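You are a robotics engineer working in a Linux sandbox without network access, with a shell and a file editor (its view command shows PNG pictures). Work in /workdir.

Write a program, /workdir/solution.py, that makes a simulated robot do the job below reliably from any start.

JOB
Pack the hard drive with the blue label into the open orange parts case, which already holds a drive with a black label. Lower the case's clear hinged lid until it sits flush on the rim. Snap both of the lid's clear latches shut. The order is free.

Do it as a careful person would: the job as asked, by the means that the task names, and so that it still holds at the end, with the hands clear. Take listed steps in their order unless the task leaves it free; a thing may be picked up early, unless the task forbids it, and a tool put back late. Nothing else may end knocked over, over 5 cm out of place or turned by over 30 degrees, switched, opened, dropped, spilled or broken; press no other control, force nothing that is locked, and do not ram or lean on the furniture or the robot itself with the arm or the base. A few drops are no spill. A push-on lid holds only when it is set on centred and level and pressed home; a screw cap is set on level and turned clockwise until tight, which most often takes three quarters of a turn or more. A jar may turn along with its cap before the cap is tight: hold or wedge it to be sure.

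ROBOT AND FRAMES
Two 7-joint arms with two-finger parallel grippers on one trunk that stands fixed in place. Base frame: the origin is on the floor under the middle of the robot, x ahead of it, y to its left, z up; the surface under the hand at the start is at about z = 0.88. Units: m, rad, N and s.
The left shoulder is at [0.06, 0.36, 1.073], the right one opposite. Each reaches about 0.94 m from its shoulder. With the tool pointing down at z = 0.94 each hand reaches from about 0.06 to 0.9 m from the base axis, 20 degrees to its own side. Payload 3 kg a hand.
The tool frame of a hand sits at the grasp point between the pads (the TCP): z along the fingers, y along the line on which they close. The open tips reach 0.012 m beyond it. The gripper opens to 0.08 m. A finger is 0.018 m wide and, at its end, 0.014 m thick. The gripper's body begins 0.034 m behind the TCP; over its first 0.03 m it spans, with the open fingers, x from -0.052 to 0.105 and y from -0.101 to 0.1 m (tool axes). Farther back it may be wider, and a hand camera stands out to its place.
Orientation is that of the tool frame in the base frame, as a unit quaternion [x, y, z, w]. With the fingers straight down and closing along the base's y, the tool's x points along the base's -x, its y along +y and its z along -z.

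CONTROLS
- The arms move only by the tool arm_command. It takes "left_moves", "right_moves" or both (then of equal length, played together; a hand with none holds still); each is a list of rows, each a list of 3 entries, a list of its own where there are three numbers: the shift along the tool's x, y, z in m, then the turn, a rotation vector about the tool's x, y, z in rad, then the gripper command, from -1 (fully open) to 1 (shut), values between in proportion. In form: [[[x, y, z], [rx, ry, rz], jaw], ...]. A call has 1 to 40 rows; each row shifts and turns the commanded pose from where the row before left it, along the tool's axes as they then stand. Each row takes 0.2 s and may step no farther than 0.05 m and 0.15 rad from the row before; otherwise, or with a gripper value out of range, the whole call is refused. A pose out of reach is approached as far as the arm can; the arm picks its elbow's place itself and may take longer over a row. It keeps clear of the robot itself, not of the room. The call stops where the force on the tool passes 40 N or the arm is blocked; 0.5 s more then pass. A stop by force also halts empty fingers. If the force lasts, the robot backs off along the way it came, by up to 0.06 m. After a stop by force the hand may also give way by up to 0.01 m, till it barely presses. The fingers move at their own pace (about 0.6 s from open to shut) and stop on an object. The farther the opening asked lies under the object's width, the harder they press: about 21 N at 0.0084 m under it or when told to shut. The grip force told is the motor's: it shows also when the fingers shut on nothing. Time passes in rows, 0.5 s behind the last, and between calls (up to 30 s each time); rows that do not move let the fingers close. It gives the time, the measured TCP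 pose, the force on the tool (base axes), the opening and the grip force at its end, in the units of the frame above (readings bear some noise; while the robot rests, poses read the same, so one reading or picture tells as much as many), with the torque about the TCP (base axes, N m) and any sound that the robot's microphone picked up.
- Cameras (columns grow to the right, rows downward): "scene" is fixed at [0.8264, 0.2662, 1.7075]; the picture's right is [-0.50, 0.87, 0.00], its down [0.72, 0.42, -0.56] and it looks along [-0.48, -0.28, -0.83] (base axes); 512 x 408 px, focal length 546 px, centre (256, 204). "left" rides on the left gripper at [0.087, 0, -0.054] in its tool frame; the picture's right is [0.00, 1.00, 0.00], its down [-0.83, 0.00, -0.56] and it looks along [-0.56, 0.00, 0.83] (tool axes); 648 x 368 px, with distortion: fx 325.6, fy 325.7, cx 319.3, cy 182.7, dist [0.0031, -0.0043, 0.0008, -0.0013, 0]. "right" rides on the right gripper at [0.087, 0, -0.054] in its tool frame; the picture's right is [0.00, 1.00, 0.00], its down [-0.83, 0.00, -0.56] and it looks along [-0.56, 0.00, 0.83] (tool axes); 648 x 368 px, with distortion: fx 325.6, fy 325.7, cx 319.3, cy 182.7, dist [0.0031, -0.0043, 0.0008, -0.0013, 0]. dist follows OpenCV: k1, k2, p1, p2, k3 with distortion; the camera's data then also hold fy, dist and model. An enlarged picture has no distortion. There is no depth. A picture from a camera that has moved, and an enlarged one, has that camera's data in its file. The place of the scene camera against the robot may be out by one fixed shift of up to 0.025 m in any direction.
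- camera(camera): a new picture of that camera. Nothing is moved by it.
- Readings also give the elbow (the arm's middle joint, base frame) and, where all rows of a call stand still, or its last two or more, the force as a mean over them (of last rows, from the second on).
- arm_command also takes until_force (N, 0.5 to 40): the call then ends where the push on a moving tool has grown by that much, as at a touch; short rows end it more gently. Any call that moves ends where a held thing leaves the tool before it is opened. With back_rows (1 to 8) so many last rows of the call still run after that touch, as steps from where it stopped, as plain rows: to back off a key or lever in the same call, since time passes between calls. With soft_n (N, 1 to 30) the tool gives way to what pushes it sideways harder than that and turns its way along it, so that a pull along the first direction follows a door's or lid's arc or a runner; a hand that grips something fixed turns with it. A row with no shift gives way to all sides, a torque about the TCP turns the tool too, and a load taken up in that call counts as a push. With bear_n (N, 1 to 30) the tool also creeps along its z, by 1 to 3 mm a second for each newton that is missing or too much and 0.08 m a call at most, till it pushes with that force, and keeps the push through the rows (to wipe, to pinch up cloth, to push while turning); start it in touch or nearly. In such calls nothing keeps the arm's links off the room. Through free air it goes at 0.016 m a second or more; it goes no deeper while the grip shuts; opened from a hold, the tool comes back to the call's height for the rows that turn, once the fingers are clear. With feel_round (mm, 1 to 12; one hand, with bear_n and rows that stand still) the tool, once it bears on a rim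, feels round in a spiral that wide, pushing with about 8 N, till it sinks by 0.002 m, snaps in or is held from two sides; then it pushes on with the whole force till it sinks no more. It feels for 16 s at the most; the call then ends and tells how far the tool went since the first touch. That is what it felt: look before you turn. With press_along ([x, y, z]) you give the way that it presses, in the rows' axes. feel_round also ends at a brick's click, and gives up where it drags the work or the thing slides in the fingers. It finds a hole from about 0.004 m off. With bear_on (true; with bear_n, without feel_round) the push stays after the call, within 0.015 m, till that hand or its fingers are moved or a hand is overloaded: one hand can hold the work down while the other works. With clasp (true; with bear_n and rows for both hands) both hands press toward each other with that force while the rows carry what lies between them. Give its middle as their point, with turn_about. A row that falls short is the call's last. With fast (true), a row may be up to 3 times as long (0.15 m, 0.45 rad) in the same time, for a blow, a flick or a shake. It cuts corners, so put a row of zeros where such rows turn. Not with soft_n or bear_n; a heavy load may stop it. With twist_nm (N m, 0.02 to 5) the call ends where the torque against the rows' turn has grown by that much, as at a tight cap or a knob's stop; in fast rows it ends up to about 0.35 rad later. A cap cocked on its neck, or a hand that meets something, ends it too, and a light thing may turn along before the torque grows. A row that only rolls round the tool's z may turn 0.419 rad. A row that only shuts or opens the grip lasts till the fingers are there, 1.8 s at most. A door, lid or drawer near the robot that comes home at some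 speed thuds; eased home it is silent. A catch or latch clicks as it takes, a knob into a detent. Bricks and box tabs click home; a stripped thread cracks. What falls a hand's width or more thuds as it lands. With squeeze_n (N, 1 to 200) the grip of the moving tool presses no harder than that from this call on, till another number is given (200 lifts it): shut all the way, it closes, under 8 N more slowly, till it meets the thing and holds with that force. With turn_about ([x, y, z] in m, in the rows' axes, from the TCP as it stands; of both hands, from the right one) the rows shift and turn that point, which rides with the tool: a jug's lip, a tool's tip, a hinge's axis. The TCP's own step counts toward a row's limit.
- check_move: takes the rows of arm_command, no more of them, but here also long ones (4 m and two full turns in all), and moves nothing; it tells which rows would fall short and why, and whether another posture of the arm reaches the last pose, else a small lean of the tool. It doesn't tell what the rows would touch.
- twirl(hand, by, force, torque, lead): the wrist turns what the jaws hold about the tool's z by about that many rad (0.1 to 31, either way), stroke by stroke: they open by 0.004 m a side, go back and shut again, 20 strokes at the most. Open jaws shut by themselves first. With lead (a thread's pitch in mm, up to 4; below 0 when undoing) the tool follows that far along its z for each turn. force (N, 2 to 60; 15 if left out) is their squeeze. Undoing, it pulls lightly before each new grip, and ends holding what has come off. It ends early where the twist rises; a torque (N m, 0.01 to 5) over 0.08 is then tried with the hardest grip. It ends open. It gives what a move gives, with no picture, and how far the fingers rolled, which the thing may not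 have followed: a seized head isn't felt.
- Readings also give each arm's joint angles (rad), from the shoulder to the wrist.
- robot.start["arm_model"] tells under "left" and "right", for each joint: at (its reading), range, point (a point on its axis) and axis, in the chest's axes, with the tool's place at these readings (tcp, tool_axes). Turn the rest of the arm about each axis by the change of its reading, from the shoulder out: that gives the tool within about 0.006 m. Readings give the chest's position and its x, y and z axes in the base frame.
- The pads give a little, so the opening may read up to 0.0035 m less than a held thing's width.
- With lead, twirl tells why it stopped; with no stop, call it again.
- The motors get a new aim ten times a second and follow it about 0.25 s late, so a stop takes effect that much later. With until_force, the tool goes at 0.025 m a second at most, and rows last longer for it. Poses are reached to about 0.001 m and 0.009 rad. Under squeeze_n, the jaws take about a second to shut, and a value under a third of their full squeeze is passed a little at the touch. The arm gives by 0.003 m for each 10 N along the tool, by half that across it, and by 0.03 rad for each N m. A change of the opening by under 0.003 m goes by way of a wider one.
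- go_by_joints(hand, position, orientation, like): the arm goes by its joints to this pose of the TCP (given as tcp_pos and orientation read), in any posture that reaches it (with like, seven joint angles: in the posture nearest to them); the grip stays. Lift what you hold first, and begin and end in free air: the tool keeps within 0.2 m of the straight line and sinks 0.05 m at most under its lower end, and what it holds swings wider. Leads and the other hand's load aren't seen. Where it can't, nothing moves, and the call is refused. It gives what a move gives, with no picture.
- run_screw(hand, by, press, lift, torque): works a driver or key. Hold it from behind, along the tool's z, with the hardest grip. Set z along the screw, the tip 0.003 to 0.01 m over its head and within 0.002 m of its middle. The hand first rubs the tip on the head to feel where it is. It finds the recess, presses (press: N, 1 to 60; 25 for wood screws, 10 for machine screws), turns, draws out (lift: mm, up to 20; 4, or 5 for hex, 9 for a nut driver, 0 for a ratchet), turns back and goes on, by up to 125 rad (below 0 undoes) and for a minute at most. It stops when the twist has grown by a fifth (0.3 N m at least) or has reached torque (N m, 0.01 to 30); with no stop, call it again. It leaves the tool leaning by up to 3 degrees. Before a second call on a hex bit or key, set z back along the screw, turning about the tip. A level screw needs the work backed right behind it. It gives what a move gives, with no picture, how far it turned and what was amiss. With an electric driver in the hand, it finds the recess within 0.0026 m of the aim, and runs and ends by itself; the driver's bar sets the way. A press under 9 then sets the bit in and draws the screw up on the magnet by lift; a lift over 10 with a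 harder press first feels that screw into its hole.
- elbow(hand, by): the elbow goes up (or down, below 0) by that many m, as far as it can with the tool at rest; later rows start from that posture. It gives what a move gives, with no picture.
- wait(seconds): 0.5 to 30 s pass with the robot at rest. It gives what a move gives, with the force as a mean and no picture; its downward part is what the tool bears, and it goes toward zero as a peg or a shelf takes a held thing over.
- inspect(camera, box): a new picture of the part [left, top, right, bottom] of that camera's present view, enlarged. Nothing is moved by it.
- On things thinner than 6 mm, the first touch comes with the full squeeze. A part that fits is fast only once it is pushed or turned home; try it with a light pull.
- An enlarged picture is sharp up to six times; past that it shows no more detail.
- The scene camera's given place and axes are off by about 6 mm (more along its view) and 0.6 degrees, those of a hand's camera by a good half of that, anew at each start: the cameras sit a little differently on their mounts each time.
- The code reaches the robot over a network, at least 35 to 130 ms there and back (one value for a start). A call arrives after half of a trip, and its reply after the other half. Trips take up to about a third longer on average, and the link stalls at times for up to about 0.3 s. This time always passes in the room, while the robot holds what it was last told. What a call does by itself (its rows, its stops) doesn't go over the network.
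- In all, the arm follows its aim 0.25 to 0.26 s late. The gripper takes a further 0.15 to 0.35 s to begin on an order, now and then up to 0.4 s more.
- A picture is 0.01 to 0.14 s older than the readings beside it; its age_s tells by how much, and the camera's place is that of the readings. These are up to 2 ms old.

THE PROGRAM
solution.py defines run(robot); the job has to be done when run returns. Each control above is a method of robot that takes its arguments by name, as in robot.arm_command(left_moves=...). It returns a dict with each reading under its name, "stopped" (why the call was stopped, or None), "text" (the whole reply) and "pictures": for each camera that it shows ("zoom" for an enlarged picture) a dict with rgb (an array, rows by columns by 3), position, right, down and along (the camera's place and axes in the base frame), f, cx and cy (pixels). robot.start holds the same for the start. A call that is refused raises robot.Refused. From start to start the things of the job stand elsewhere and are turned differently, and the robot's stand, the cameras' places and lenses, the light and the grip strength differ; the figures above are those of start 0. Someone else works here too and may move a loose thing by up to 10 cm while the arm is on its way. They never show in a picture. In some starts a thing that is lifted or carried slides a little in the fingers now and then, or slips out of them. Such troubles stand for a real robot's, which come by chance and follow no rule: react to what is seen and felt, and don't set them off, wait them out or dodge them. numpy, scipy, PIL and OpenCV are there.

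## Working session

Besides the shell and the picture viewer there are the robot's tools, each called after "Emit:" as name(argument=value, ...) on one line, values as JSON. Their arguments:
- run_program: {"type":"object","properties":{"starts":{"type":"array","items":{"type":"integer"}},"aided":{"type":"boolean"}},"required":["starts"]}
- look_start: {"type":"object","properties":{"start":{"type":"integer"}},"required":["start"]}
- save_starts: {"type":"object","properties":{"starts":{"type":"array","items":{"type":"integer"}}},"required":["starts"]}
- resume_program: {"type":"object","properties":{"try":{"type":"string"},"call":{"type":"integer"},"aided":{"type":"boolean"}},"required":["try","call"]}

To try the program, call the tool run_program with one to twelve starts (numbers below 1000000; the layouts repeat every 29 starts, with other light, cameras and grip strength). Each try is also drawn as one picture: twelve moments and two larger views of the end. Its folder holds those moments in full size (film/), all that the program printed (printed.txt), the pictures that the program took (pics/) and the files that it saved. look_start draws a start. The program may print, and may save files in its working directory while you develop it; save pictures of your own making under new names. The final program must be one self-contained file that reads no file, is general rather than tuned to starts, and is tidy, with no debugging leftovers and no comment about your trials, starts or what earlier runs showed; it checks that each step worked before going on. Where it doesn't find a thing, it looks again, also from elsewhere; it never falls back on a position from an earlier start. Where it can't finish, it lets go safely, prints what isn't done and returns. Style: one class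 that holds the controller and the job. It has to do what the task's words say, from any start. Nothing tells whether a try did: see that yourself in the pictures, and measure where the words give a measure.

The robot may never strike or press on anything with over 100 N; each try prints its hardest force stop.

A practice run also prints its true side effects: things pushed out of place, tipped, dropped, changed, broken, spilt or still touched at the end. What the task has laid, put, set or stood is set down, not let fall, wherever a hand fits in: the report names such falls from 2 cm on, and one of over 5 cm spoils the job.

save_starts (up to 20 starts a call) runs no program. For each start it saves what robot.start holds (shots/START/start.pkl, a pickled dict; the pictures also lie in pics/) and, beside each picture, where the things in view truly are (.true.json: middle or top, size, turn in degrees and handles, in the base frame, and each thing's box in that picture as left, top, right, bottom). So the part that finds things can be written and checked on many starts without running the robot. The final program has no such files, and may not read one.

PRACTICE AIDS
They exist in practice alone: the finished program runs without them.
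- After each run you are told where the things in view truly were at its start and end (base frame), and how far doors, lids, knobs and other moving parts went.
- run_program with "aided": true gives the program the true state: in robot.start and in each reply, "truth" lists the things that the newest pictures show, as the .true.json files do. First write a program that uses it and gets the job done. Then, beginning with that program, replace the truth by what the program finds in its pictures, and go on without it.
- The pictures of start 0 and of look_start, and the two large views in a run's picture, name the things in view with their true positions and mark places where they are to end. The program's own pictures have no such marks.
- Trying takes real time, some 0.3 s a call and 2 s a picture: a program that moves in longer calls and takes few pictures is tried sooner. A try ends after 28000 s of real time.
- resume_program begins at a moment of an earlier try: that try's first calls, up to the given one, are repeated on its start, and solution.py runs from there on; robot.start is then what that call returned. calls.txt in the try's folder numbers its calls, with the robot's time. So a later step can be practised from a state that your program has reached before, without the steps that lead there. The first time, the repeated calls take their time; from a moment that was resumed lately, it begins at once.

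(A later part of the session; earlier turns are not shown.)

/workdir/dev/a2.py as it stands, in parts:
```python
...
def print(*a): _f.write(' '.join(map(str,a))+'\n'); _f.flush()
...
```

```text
truly, at the start (base frame, m): hard drive middle [0.366, -0.214, 0.885], turned 177.0 degrees; orange parts case top [0.396, 0.169, 0.883], turned 130.0 degrees; parts case lid middle [0.349, 0.13, 0.988], turned to 92.0 degrees (shut 0.0, open 92.0); left case latch middle [0.386, 0.083, 1.064], turned to 80.0 degrees (shut 0.0, open 80.0); right case latch middle [0.308, 0.176, 1.064], turned to 80.0 degrees (shut 0.0, open 80.0); erase button middle [0.711, 0.076, 0.977], slid to -0.0 (shut 0.0, open 0.003); flex offcut middle [0.589, 0.03, 0.888], turned 44.0 degrees; hard drive middle [0.419, 0.141, 0.889], turned 130.0 degrees; steel bracket middle [0.645, 0.039, 0.884], turned 111.0 degrees; parts case middle [0.398, 0.171, 0.903], turned 130.0 degrees; lithium cell middle [0.585, -0.18, 0.889], turned -90.0 degrees; disk eraser switch middle [0.707, 0.206, 0.974], turned to -22.0 degrees (shut -22.0, open 22.0); test button middle [0.701, -0.116, 0.909], slid to -0.0 (shut 0.0, open 0.003); lithium cell middle [0.619, -0.18, 0.889], turned -90.0 degrees; cell tester spring contact middle [0.78, -0.037, 0.944], slid to -0.0 (shut 0.0, open 0.011); lithium cell middle [0.653, -0.18, 0.889], turned -90.0 degrees
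truly, at the end (base frame, m): parts case lid middle [0.395, 0.168, 0.932], turned to -0.0 degrees (shut 0.0, open 92.0); left case latch middle [0.481, 0.161, 0.917], turned to -0.0 degrees (shut 0.0, open 80.0); right case latch middle [0.404, 0.256, 0.917], turned to -0.0 degrees (shut 0.0, open 80.0); parts case middle [0.397, 0.17, 0.903], turned 129.0 degrees; board fragment middle [0.6, 0.25, 0.884], turned -90.0 degrees; flex offcut middle [0.589, 0.03, 0.888], turned 44.0 degrees; disk eraser switch middle [0.707, 0.206, 0.974], turned to -22.0 degrees (shut -22.0, open 22.0); steel bracket middle [0.645, 0.039, 0.884], turned 111.0 degrees; monitor socket middle [0.67, 0.285, 0.886], turned -23.0 degrees; usb socket middle [0.585, -0.54, 0.884], turned -140.0 degrees; flex offcut middle [0.583, -0.454, 0.887], turned 153.0 degrees
truly, parts that move: parts case lid turns from 0 (shut) to 92 (open) degrees: 92 at the start, -0 to 92 on the way, -0 at the end; left case latch turns from 0 (shut) to 80 (open) degrees: 80 at the start, -0 to 80 on the way, -0 at the end; right case latch turns from 0 (shut) to 80 (open) degrees: 80 at the start, -0 to 80 on the way, -0 at the end; erase button slides from 0 (shut) to 3 (open) mm: -0 at the start, -0 to -0 on the way, -0 at the end; disk eraser switch turns from -22 (shut) to 22 (open) degrees: -22 at the start, -22 to -22 on the way, -22 at the end; test button slides from 0 (shut) to 3 (open) mm: -0 at the start, -0 to -0 on the way, -0 at the end; cell tester spring contact slides from 0 (shut) to 11 (open) mm: -0 at the start, -0 to -0 on the way, -0 at the end; laptop lid turns from 0 (shut) to 120 (open) degrees: -0 at the start, -0 to -0 on the way, -0 at the end
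The drive is packed, the lid is flush and both latches are shut.

start 1023: the program ran to its end; ended at 151 s after 106 calls; force stops 0; side effects: none; picture: runs/032_start1023/film.png
truly, at the start (base frame, m): hard drive middle [0.679, -0.058, 0.885], turned -28.0 degrees; orange parts case top [0.527, 0.142, 0.883], turned 136.0 degrees; parts case lid middle [0.484, 0.097, 0.988], turned to 92.0 degrees (shut 0.0, open 92.0); left case latch middle [0.527, 0.055, 1.064], turned to 80.0 degrees (shut 0.0, open 80.0); right case latch middle [0.439, 0.139, 1.064], turned to 80.0 degrees (shut 0.0, open 80.0); precision screwdriver middle [0.53, 0.521, 0.891], turned -93.0 degrees; screwdriver tray middle [0.532, 0.559, 0.9], turned -93.0 degrees; precision screwdriver middle [0.531, 0.547, 0.891], turned -93.0 degrees; precision screwdriver middle [0.533, 0.573, 0.891], turned -93.0 degrees; plastic offcut middle [0.627, 0.601, 0.922], turned -145.0 degrees; board fragment middle [0.668, 0.557, 0.896], turned 131.0 degrees; parts case middle [0.529, 0.144, 0.903], turned 136.0 degrees; choke coil middle [0.7, 0.551, 0.886], turned -180.0 degrees; board fragment middle [0.7, 0.25, 0.884], turned -90.0 degrees; capacitor middle [0.693, 0.563, 0.885], turned 83.0 degrees; tuner can middle [0.685, 0.584, 0.888], turned -86.0 degrees
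truly, at the end (base frame, m): parts case lid middle [0.526, 0.14, 0.932], turned to -0.0 degrees (shut 0.0, open 92.0); left case latch middle [0.612, 0.145, 0.917], turned to 0.1 degrees (shut 0.0, open 80.0); right case latch middle [0.522, 0.228, 0.917], turned to 0.1 degrees (shut 0.0, open 80.0); parts case middle [0.527, 0.142, 0.903], turned 137.0 degrees; board fragment middle [0.7, 0.25, 0.884], turned -90.0 degrees; flex offcut middle [0.689, 0.03, 0.888], turned 44.0 degrees; disk eraser switch middle [0.807, 0.206, 0.974], turned to -22.0 degrees (shut -22.0, open 22.0); erase button middle [0.811, 0.076, 0.977], slid to -0.0 (shut 0.0, open 0.003); steel bracket middle [0.745, 0.039, 0.884], turned 111.0 degrees; monitor socket middle [0.77, 0.285, 0.886], turned -23.0 degrees; disk eraser drawer middle [0.861, 0.14, 0.909], slid to 0.0 (shut 0.0, open 0.125); precision screwdriver middle [0.53, 0.521, 0.891], turned -93.0 degrees
truly, parts that move: parts case lid turns from 0 (shut) to 92 (open) degrees: 92 at the start, -0 to 92 on the way, -0 at the end; left case latch turns from 0 (shut) to 80 (open) degrees: 80 at the start, 0.1 to 80 on the way, 0.1 at the end; right case latch turns from 0 (shut) to 80 (open) degrees: 80 at the start, 0.1 to 80 on the way, 0.1 at the end; laptop lid turns from 0 (shut) to 120 (open) degrees: -0 at the start, -0 to -0 on the way, -0 at the end; erase button slides from 0 (shut) to 3 (open) mm: -0 at the start, -0 to -0 on the way, -0 at the end; disk eraser switch turns from -22 (shut) to 22 (open) degrees: -22 at the start, -22 to -22 on the way, -22 at the end; test button slides from 0 (shut) to 3 (open) mm: -0 at the start, -0 to -0 on the way, -0 at the end; cell tester spring contact slides from 0 (shut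) to 11 (open) mm: -0 at the start, -0 to -0 on the way, -0 at the end
The drive is packed, the lid is flush and both latches are shut.

start 1024: the program ran to its end; ended at 143 s after 122 calls; force stops 0; side effects: none; picture: runs/032_start1024/film.png
truly, at the start (base frame, m): hard drive middle [0.503, -0.386, 0.885], turned 177.0 degrees; orange parts case top [0.465, -0.102, 0.883], turned -169.0 degrees; parts case lid middle [0.477, -0.163, 0.988], turned to 92.0 degrees (shut 0.0, open 92.0); left case latch middle [0.536, -0.152, 1.064], turned to 80.0 degrees (shut 0.0, open 80.0); right case latch middle [0.416, -0.176, 1.064], turned to 80.0 degrees (shut 0.0, open 80.0); erase button middle [0.761, 0.076, 0.977], slid to -0.0 (shut 0.0, open 0.003); parts case middle [0.465, -0.1, 0.903], turned -169.0 degrees; hard drive middle [0.5, -0.095, 0.889], turned -169.0 degrees; flex offcut middle [0.639, 0.03, 0.888], turned 44.0 degrees; steel bracket middle [0.695, 0.039, 0.884], turned 111.0 degrees; disk eraser switch middle [0.757, 0.206, 0.974], turned to -22.0 degrees (shut -22.0, open 22.0); flex offcut middle [0.633, -0.454, 0.887], turned 153.0 degrees; choke coil middle [0.65, -0.385, 0.883], turned 86.0 degrees; lithium cell middle [0.635, -0.18, 0.889], turned -90.0 degrees; test button middle [0.751, -0.116, 0.909], slid to -0.0 (shut 0.0, open 0.003)
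truly, at the end (base frame, m): hard drive middle [0.485, -0.1, 0.898], turned 100.0 degrees; orange parts case top [0.466, -0.104, 0.883], turned -170.0 degrees; parts case lid middle [0.466, -0.104, 0.932], turned to -0.0 degrees (shut 0.0, open 92.0); left case latch middle [0.514, -0.032, 0.917], turned to -0.0 degrees (shut 0.0, open 80.0); right case latch middle [0.394, -0.053, 0.917], turned to -0.0 degrees (shut 0.0, open 80.0); parts case middle [0.465, -0.101, 0.903], turned -170.0 degrees; hard drive middle [0.501, -0.098, 0.889], turned -170.0 degrees; lithium cell middle [0.635, -0.18, 0.889], turned -90.0 degrees; lithium cell middle [0.669, -0.18, 0.889], turned -90.0 degrees; flex offcut middle [0.639, 0.03, 0.888], turned 44.0 degrees; lithium cell middle [0.703, -0.18, 0.889], turned -90.0 degrees; test button middle [0.751, -0.116, 0.909], slid to -0.0 (shut 0.0, open 0.003); steel bracket middle [0.695, 0.039, 0.884], turned 111.0 degrees; router board middle [0.66, -0.31, 0.887], turned -90.0 degrees; erase button middle [0.761, 0.076, 0.977], slid to -0.0 (shut 0.0, open 0.003); choke coil middle [0.65, -0.385, 0.883], turned 86.0 degrees
truly, parts that move: parts case lid turns from 0 (shut) to 92 (open) degrees: 92 at the start, -0 to 92 on the way, -0 at the end; left case latch turns from 0 (shut) to 80 (open) degrees: 80 at the start, -0 to 80 on the way, -0 at the end; right case latch turns from 0 (shut) to 80 (open) degrees: 80 at the start, -0 to 80 on the way, -0 at the end; erase button slides from 0 (shut) to 3 (open) mm: -0 at the start, -0 to -0 on the way, -0 at the end; disk eraser switch turns from -22 (shut) to 22 (open) degrees: -22 at the start, -22 to -22 on the way, -22 at the end; test button slides from 0 (shut) to 3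 (open) mm: -0 at the start, -0 to -0 on the way, -0 at the end; cell tester spring contact slides from 0 (shut) to 11 (open) mm: -0 at the start, -0 to -0 on the way, -0 at the end; preheater dial turns from 0 (shut) to 120 (open) degrees: 0 at the start, 0 to 0 on the way, 0 at the end
The drive is packed, the lid is flush and both latches are shut.

start 1025: the program ran to its end; ended at 119 s after 90 calls; force stops 0; side effects: none; picture: runs/032_start1025/film.png
truly, at the start (base frame, m): hard drive middle [0.55, -0.361, 0.885], turned -172.0 degrees; parts case lid middle [0.531, 0.08, 0.988], turned to 92.0 degrees (shut 0.0, open 92.0); left case latch middle [0.521, 0.139, 1.064], turned to 80.0 degrees (shut 0.0, open 80.0); right case latch middle [0.545, 0.019, 1.064], turned to 80.0 degrees (shut 0.0, open 80.0); lithium cell middle [0.685, -0.23, 0.889], turned -90.0 degrees; lithium cell middle [0.719, -0.23, 0.889], turned -90.0 degrees; lithium cell middle [0.753, -0.23, 0.889], turned -90.0 degrees; test button middle [0.801, -0.166, 0.909], slid to -0.0 (shut 0.0, open 0.003); flex offcut middle [0.689, -0.02, 0.888], turned 44.0 degrees; router board middle [0.71, -0.36, 0.887], turned -90.0 degrees; erase button middle [0.811, 0.026, 0.977], slid to -0.0 (shut 0.0, open 0.003); preheater dial middle [0.794, -0.376, 0.91], turned to 0.0 degrees (shut 0.0, open 120.0); disk eraser switch middle [0.807, 0.156, 0.974], turned to -22.0 degrees (shut -22.0, open 22.0); steel bracket middle [0.745, -0.011, 0.884], turned 111.0 degrees; hard drive middle [0.464, 0.103, 0.889], turned -79.0 degrees; cell tester spring contact middle [0.88, -0.087, 0.944], slid to -0.0 (shut 0.0, open 0.011)
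truly, at the end (base frame, m): parts case lid middle [0.471, 0.068, 0.932], turned to -0.0 degrees (shut 0.0, open 92.0); left case latch middle [0.399, 0.115, 0.917], turned to -0.0 degrees (shut 0.0, open 80.0); right case latch middle [0.422, -0.004, 0.917], turned to -0.0 degrees (shut 0.0, open 80.0); parts case middle [0.469, 0.068, 0.903], turned -79.0 degrees; hard drive middle [0.464, 0.104, 0.889], turned -79.0 degrees; antenna lead middle [0.443, 0.614, 0.87]; antenna lead middle [0.463, 0.608, 0.868]; flex offcut middle [0.689, -0.02, 0.888], turned 44.0 degrees; laptop lid middle [0.432, 0.793, 0.912], turned to -0.0 degrees (shut 0.0, open 120.0); screwdriver tray middle [0.532, 0.509, 0.9], turned -93.0 degrees; laptop middle [0.434, 0.793, 0.894], turned -86.0 degrees; erase button middle [0.811, 0.026, 0.977], slid to -0.0 (shut 0.0, open 0.003); board fragment middle [0.7, 0.2, 0.884], turned -90.0 degrees; steel bracket middle [0.745, -0.011, 0.884], turned 111.0 degrees; disk eraser switch middle [0.807, 0.156, 0.974], turned to -22.0 degrees (shut -22.0, open 22.0); precision screwdriver middle [0.533, 0.523, 0.891], turned -93.0 degrees
truly, parts that move: parts case lid turns from 0 (shut) to 92 (open) degrees: 92 at the start, -0 to 92 on the way, -0 at the end; left case latch turns from 0 (shut) to 80 (open) degrees: 80 at the start, -0 to 80 on the way, -0 at the end; right case latch turns from 0 (shut) to 80 (open) degrees: 80 at the start, -0 to 80 on the way, -0 at the end; test button slides from 0 (shut) to 3 (open) mm: -0 at the start, -0 to -0 on the way, -0 at the end; erase button slides from 0 (shut) to 3 (open) mm: -0 at the start, -0 to -0 on the way, -0 at the end; preheater dial turns from 0 (shut) to 120 (open) degrees: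 0 at the start, 0 to 0 on the way, 0 at the end; disk eraser switch turns from -22 (shut) to 22 (open) degrees: -22 at the start, -22 to -22 on the way, -22 at the end; cell tester spring contact slides from 0 (shut) to 11 (open) mm: -0 at the start, -0 to -0 on the way, -0 at the end
The drive is packed, the lid is flush and both latches are shut.

start 1026: the program ran to its end; ended at 116 s after 90 calls; force stops 0; side effects: none; picture: runs/032_start1026/film.png
truly, at the start (base frame, m): hard drive middle [0.556, -0.213, 0.885], turned 3.0 degrees; orange parts case top [0.541, 0.109, 0.883], turned 2.0 degrees; parts case lid middle [0.539, 0.17, 0.988], turned to 92.0 degrees (shut 0.0, open 92.0); left case latch middle [0.479, 0.17, 1.064], turned to 80.0 degrees (shut 0.0, open 80.0); right case latch middle [0.601, 0.173, 1.064], turned to 80.0 degrees (shut 0.0, open 80.0); erase button middle [0.761, 0.026, 0.977], slid to -0.0 (shut 0.0, open 0.003); flex offcut middle [0.639, -0.02, 0.888], turned 44.0 degrees; lithium cell middle [0.635, -0.23, 0.889], turned -90.0 degrees; test button middle [0.751, -0.166, 0.909], slid to -0.0 (shut 0.0, open 0.003); lithium cell middle [0.669, -0.23, 0.889], turned -90.0 degrees; steel bracket middle [0.695, -0.011, 0.884], turned 111.0 degrees; cell tester spring contact middle [0.83, -0.087, 0.944], slid to -0.0 (shut 0.0, open 0.011); lithium cell middle [0.703, -0.23, 0.889], turned -90.0 degrees; parts case middle [0.541, 0.106, 0.903], turned 2.0 degrees; hard drive middle [0.505, 0.108, 0.889], turned 2.0 degrees; precision screwdriver middle [0.48, 0.471, 0.891], turned -93.0 degrees
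truly, at the end (base frame, m): parts case lid middle [0.541, 0.111, 0.932], turned to -0.0 degrees (shut 0.0, open 92.0); left case latch middle [0.482, 0.047, 0.917], turned to -0.0 degrees (shut 0.0, open 80.0); right case latch middle [0.604, 0.05, 0.917], turned to -0.0 degrees (shut 0.0, open 80.0); parts case middle [0.541, 0.108, 0.903], turned 1.0 degrees; hard drive middle [0.505, 0.11, 0.889], turned 1.0 degrees; disk eraser switch middle [0.757, 0.156, 0.974], turned to -22.0 degrees (shut -22.0, open 22.0); antenna lead middle [0.393, 0.614, 0.87]; erase button middle [0.761, 0.026, 0.977], slid to -0.0 (shut 0.0, open 0.003); antenna lead middle [0.413, 0.608, 0.868]; board fragment middle [0.65, 0.2, 0.884], turned -90.0 degrees; flex offcut middle [0.639, -0.02, 0.888], turned 44.0 degrees; screwdriver tray middle [0.482, 0.509, 0.9], turned -93.0 degrees; laptop lid middle [0.382, 0.793, 0.912], turned to -0.0 degrees (shut 0.0, open 120.0); steel bracket middle [0.695, -0.011, 0.884], turned 111.0 degrees; monitor socket middle [0.72, 0.235, 0.886], turned -23.0 degrees; laptop middle [0.384, 0.793, 0.894], turned -86.0 degrees
truly, parts that move: parts case lid turns from 0 (shut) to 92 (open) degrees: 92 at the start, -0 to 92 on the way, -0 at the end; left case latch turns from 0 (shut) to 80 (open) degrees: 80 at the start, -0 to 80 on the way, -0 at the end; right case latch turns from 0 (shut) to 80 (open) degrees: 80 at the start, -0 to 80 on the way, -0 at the end; erase button slides from 0 (shut) to 3 (open) mm: -0 at the start, -0 to -0 on the way, -0 at the end; test button slides from 0 (shut) to 3 (open) mm: -0 at the start, -0 to -0 on the way, -0 at the end; cell tester spring contact slides from 0 (shut) to 11 (open) mm: -0 at the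 start, -0 to -0 on the way, -0 at the end; laptop lid turns from 0 (shut) to 120 (open) degrees: -0 at the start, -0 to -0 on the way, -0 at the end; disk eraser switch turns from -22 (shut) to 22 (open) degrees: -22 at the start, -22 to -22 on the way, -22 at the end
The drive is packed, the lid is flush and both latches are shut.
```

```bash
cd /workdir && ls runs/032_start1016 runs/032_start1016/pics runs/032_start1016/film && cut -c1-220 runs/032_start1016/calls.txt
```

```text
runs/032_start1016:
calls.txt
film
film.png
pics
printed.txt
solution.py

runs/032_start1016/film:
00_0s.png
01_12s.png
02_29s.png
03_35s.png
04_49s.png
05_62s.png
06_74s.png
07_91s.png
08_104s.png
09_111s.png
10_125s.png
11_140s.png

runs/032_start1016/pics:
000_left.json
000_left.png
000_right.json
000_right.png
000_scene.json
000_scene.png
006_right.json
006_right.png
009_right.json
009_right.png
013_right.json
013_right.png
017_right.json
017_right.png
020_right.json
020_right.png
025_right.json
025_right.png
027_right.json
027_right.png
029_right.json
029_right.png
033_right.json
033_right.png
038_right.json
038_right.png
052_right.json
052_right.png
059_left.json
059_left.png
063_left.json
063_left.png
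067_left.json
067_left.png
070_left.json
070_left.png
093_left.json
093_left.png
118_left.json
118_left.png
1 0.1 s check_move
2 3.5 s arm_command
3 3.5 s check_move
4 5.1 s arm_command
5 5.2 s camera
6 5.8 s check_move
7 8.8 s arm_command
8 8.9 s camera
9 9.0 s check_move
10 12.0 s arm_command
11 12.1 s camera
12 12.2 s check_move
13 17.2 s arm_command
14 17.3 s camera
15 17.4 s check_move
16 20.8 s arm_command
17 20.8 s camera
18 22.0 s check_move
19 22.1 s check_move
20 28.7 s arm_command
21 28.8 s camera
22 30.3 s arm_command
23 30.4 s camera
24 31.4 s arm_command
25 31.5 s camera
26 32.3 s arm_command
27 35.1 s arm_command
28 35.1 s camera
29 36.9 s arm_command
30 37.7 s arm_command
31 43.5 s arm_command
32 43.6 s camera
33 44.4 s arm_command
34 45.2 s arm_command
35 48.6 s arm_command
36 49.8 s arm_command
37 51.0 s arm_command
38 52.5 s arm_command
39 52.6 s check_move
40 53.6 s arm_command
41 54.4 s arm_command
42 54.5 s check_move
43 56.4 s arm_command
44 56.6 s camera
45 56.9 s check_move
46 61.7 s arm_command
47 61.8 s check_move
48 61.9 s check_move
49 65.0 s arm_command
50 65.1 s camera
51 65.2 s check_move
52 68.4 s arm_command
53 68.5 s camera
54 68.6 s check_move
55 73.6 s arm_command
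56 73.7 s camera
57 73.8 s check_move
58 76.8 s arm_command
59 76.9 s camera
60 78.5 s arm_command
61 78.5 s check_move
62 83.3 s arm_command
63 84.1 s arm_command
64 86.7 s arm_command
65 90.7 s arm_command
66 91.5 s arm_command
67 95.5 s arm_command
68 97.5 s arm_command
69 102.4 s arm_command
70 104.4 s arm_command
71 106.1 s arm_command
72 106.2 s check_move
73 107.8 s arm_command
74 109.0 s arm_command
75 109.1 s check_move
76 110.7 s arm_command
77 110.7 s camera
78 112.4 s arm_command
79 112.5 s check_move
80 114.7 s arm_command
81 117.2 s arm_command
82 118.0 s arm_command
83 118.8 s arm_command
84 120.3 s arm_command
85 121.1 s arm_command
86 122.1 s arm_command
87 125.3 s arm_command
88 126.5 s arm_command
89 127.8 s arm_command
90 128.6 s arm_command
91 131.8 s arm_command
92 133.0 s arm_command
93 134.6 s arm_command
94 134.7 s check_move
95 136.1 s arm_command
96 137.9 s arm_command
97 138.0 s check_move
98 139.6 s arm_command
99 139.7 s camera
```

View /workdir/runs/032_start1016/film.png

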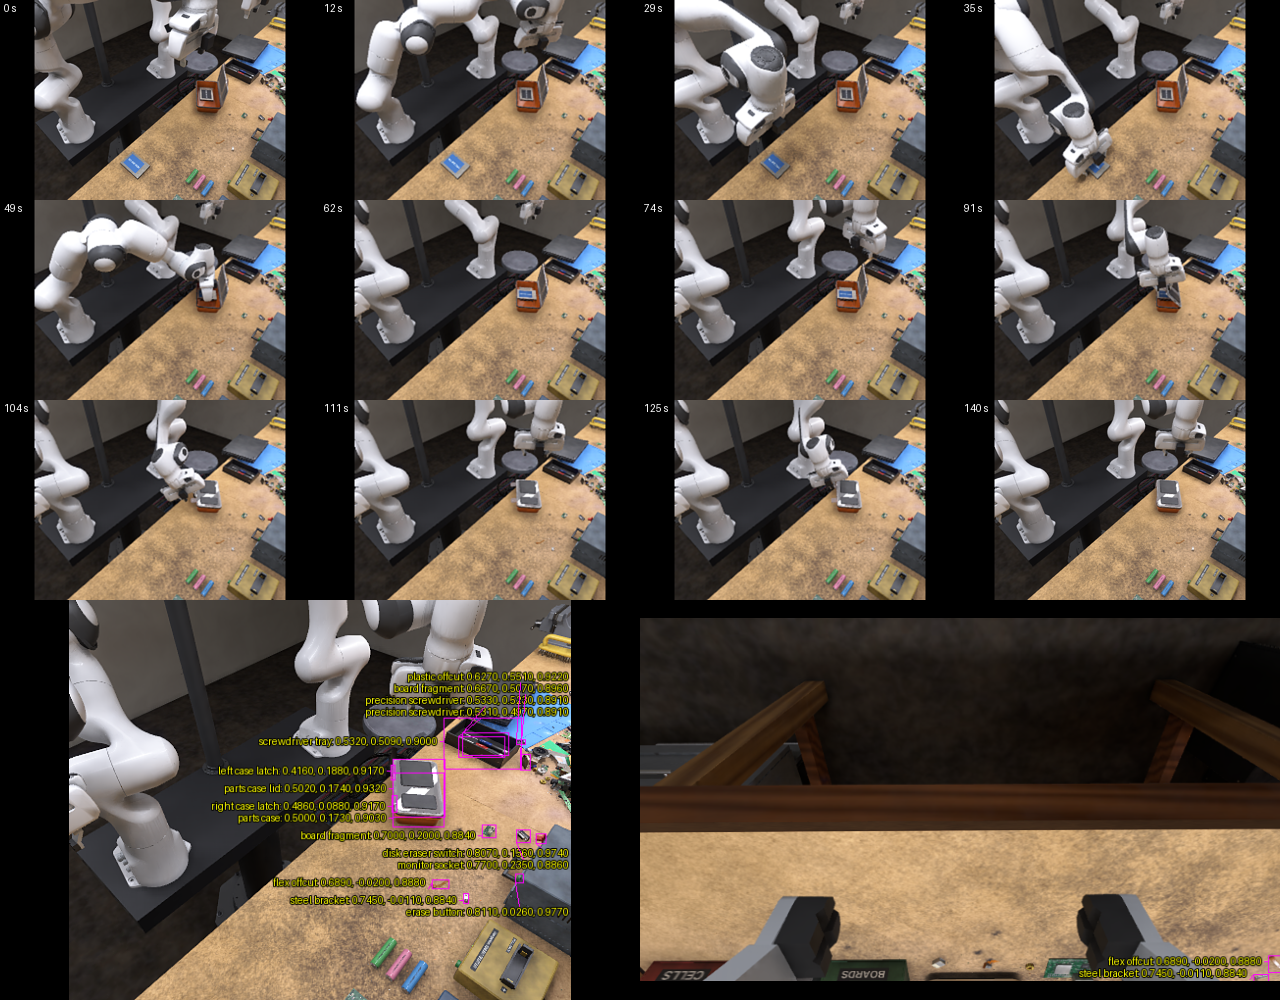

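```bash
cd /workdir && cat dev/dbg.py dev/odd.sh && cp solution.py dev/solution_clean.py && cat dev/p1.py dev/p2.py dev/dbg.py > solution.py
```

```text
# ---- development only
import pickle, time as _time, traceback
np.set_printoptions(precision=3, suppress=True, linewidth=170)
_f = open('log.txt', 'w'); _log = []; _T = {}; _stack = []
def say(*a): _f.write('  ' * len(_stack) + ' '.join(map(str, a)) + '\n'); _f.flush()
def _short(r):
    if isinstance(r, np.ndarray) and r.shape == (4, 4): return '[%.3f %.3f %.4f %.0f t%.0f]' % (*r[:2, 3], r[2, 3] - BENCH_Z, np.degrees(heading(r)), np.degrees(np.arccos(min(1, abs(r[2, 2])))))
    if isinstance(r, SimpleNamespace):
        if hasattr(r, 'way'): return 'plan %s yaw %.2f cost %.2f strain %.2f top %.3f n %d' % (r.arm.name, r.yaw, r.cost, strain(r.arm, r.way), max(t[2, 3] for t in r.way) - BENCH_Z, len(r.way))
        return getattr(r, 'name', 'view')
    if isinstance(r, list): return 'list%d' % len(r)
    if isinstance(r, (float, np.floating)): return '%.4f' % r
    return str(r)
def _wrap(name):
    f = getattr(Job, name)
    def g(self, *a, **k):
        say('>', name, *map(_short, a), 't=%.1f' % self.state['time'], self.arm.name[0]); _stack.append(name)
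        try: r = f(self, *a, **k)
        finally: _stack.pop()
        say('<', name, _short(r), 'q', np.round(self.reading('joint angles'), 1), *(['case', _short(self.case)] if 'case' in name or 'see' in name else ['drive', _short(self.drive)] if 'drive' in name or name == 'close_in' else [])); return r
    setattr(Job, name, g)
for _n in 'find_case measure_case follow_case find_drive choose_plan close_in grasp carry lower_drive slide choose_fork lower_lid see_shut_lid press_lid snap touch'.split(): _wrap(_n)
_fit = fit
def fit(views, thing, *a, **k):
    r = _fit(views, thing, *a, **k)
    import sys
    if sys._getframe(1).f_code.co_name not in ('drive_in',) and not (thing is LID_PANELS and 'see_shut_lid' not in _stack and 'measure_case' not in _stack): say('fit', thing.fill, np.round(r.shares, 2), _short(r.frame))
    return r
_lso = latch_sticks_out
def latch_sticks_out(*a):
    r = _lso(*a); say('sticks', r); return r
class _Robot:
    def __init__(s, r): s.r = r; s.start = r.start; s.Refused = r.Refused
    def __getattr__(s, n):
        def call(**k):
            r = getattr(s.r, n)(**k)
            if n == 'camera':
                _log.append(dict(tag='/'.join(_stack), cam=k['camera'], pic=r['pictures'][k['camera']], truth=r.get('truth'), tool=s.job.measured()))
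            elif n == 'check_move':
                t = r['text']
                if 'short' in t: say('no:', t[t.index('('):][:90])
            else:
                x = [l[:170] for l in r['text'].split('\n') if not l.startswith(('time', 'left_', 'right_', 'chest', 'left joints', 'right joints', 'heard', 'stops so'))]
                if n != 'arm_command' or (x and 'until_force' not in k) or r.get('heard') or (r['stopped'] and 'until_force' not in k): say('X', n, r['time'], (r['stopped'] or '')[:90], x[:1] if not r['stopped'] else '', r.get('heard') or '')
            return r
        return call
def _hook(job): pass
def run(robot):
    r = _Robot(robot); job = r.job = Job(r); t = _time.process_time(); _hook(job)
    try: job.run()
    except Exception: say(traceback.format_exc()); raise
    finally: say('END', job.state['time'], 'cpu %.1f' % (_time.process_time() - t), 'pics', len(_log)); pickle.dump(_log, open('log.pkl', 'wb'))
#!/bin/bash
# unusual events of a run
for d in $(ls -d /workdir/runs/$1_*); do echo "== $(basename $d) $(grep -c 'no:' $d/log.txt) $(grep END $d/log.txt)"; grep -E "X |< [a-z_]+ False|> slide|DROP|Trace|Error|sticks True|see_shut_lid None" $d/log.txt | grep -v ' click' | sed 's/^ *//' | cut -c1-${2:-150}; done
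```

Emit:
run_program(starts=[1016], aided=false)

```text
start 1016: the program ran to its end; ended at 162 s after 117 calls; force stops 0; side effects: none; picture: runs/033_start1016/film.png
truly, at the start (base frame, m): hard drive middle [0.486, -0.337, 0.885], turned -179.0 degrees; orange parts case top [0.499, 0.173, 0.883], turned -55.0 degrees; parts case lid middle [0.55, 0.208, 0.988], turned to 92.0 degrees (shut 0.0, open 92.0); left case latch middle [0.516, 0.258, 1.064], turned to 80.0 degrees (shut 0.0, open 80.0); right case latch middle [0.586, 0.158, 1.064], turned to 80.0 degrees (shut 0.0, open 80.0); precision screwdriver middle [0.53, 0.471, 0.891], turned -93.0 degrees; plastic offcut middle [0.627, 0.551, 0.922], turned -145.0 degrees; precision screwdriver middle [0.531, 0.497, 0.891], turned -93.0 degrees; screwdriver tray middle [0.532, 0.509, 0.9], turned -93.0 degrees; precision screwdriver middle [0.533, 0.523, 0.891], turned -93.0 degrees; board fragment middle [0.667, 0.507, 0.896], turned 131.0 degrees; erase button middle [0.811, 0.026, 0.977], slid to -0.0 (shut 0.0, open 0.003); flex offcut middle [0.689, -0.02, 0.888], turned 44.0 degrees; tuner can middle [0.685, 0.534, 0.888], turned -86.0 degrees; choke coil middle [0.699, 0.502, 0.886], turned -180.0 degrees; hard drive middle [0.478, 0.203, 0.889], turned -55.0 degrees
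truly, at the end (base frame, m): parts case lid middle [0.501, 0.174, 0.932], turned to -0.0 degrees (shut 0.0, open 92.0); left case latch middle [0.416, 0.187, 0.917], turned to -0.0 degrees (shut 0.0, open 80.0); right case latch middle [0.486, 0.087, 0.917], turned to -0.0 degrees (shut 0.0, open 80.0); parts case middle [0.499, 0.172, 0.903], turned -55.0 degrees; board fragment middle [0.7, 0.2, 0.884], turned -90.0 degrees; disk eraser switch middle [0.807, 0.156, 0.974], turned to -22.0 degrees (shut -22.0, open 22.0); monitor socket middle [0.77, 0.235, 0.886], turned -23.0 degrees; flex offcut middle [0.689, -0.02, 0.888], turned 44.0 degrees; erase button middle [0.811, 0.026, 0.977], slid to -0.0 (shut 0.0, open 0.003); precision screwdriver middle [0.531, 0.497, 0.891], turned -93.0 degrees; screwdriver tray middle [0.532, 0.509, 0.9], turned -93.0 degrees; steel bracket middle [0.745, -0.011, 0.884], turned 111.0 degrees; precision screwdriver middle [0.533, 0.523, 0.891], turned -93.0 degrees; board fragment middle [0.667, 0.507, 0.896], turned 131.0 degrees; plastic offcut middle [0.627, 0.551, 0.922], turned -145.0 degrees
truly, parts that move: parts case lid turns from 0 (shut) to 92 (open) degrees: 92 at the start, -0 to 92 on the way, -0 at the end; left case latch turns from 0 (shut) to 80 (open) degrees: 80 at the start, -0 to 80 on the way, -0 at the end; right case latch turns from 0 (shut) to 80 (open) degrees: 80 at the start, -0 to 80 on the way, -0 at the end; erase button slides from 0 (shut) to 3 (open) mm: -0 at the start, -0 to -0 on the way, -0 at the end; laptop lid turns from 0 (shut) to 120 (open) degrees: -0 at the start, -0 to -0 on the way, -0 at the end; disk eraser switch turns from -22 (shut) to 22 (open) degrees: -22 at the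 start, -22 to -22 on the way, -22 at the end; preheater dial turns from 0 (shut) to 120 (open) degrees: 0 at the start, 0 to 0 on the way, 0 at the end; test button slides from 0 (shut) to 3 (open) mm: -0 at the start, -0 to -0 on the way, -0 at the end
The drive is packed, the lid is flush and both latches are shut.
```

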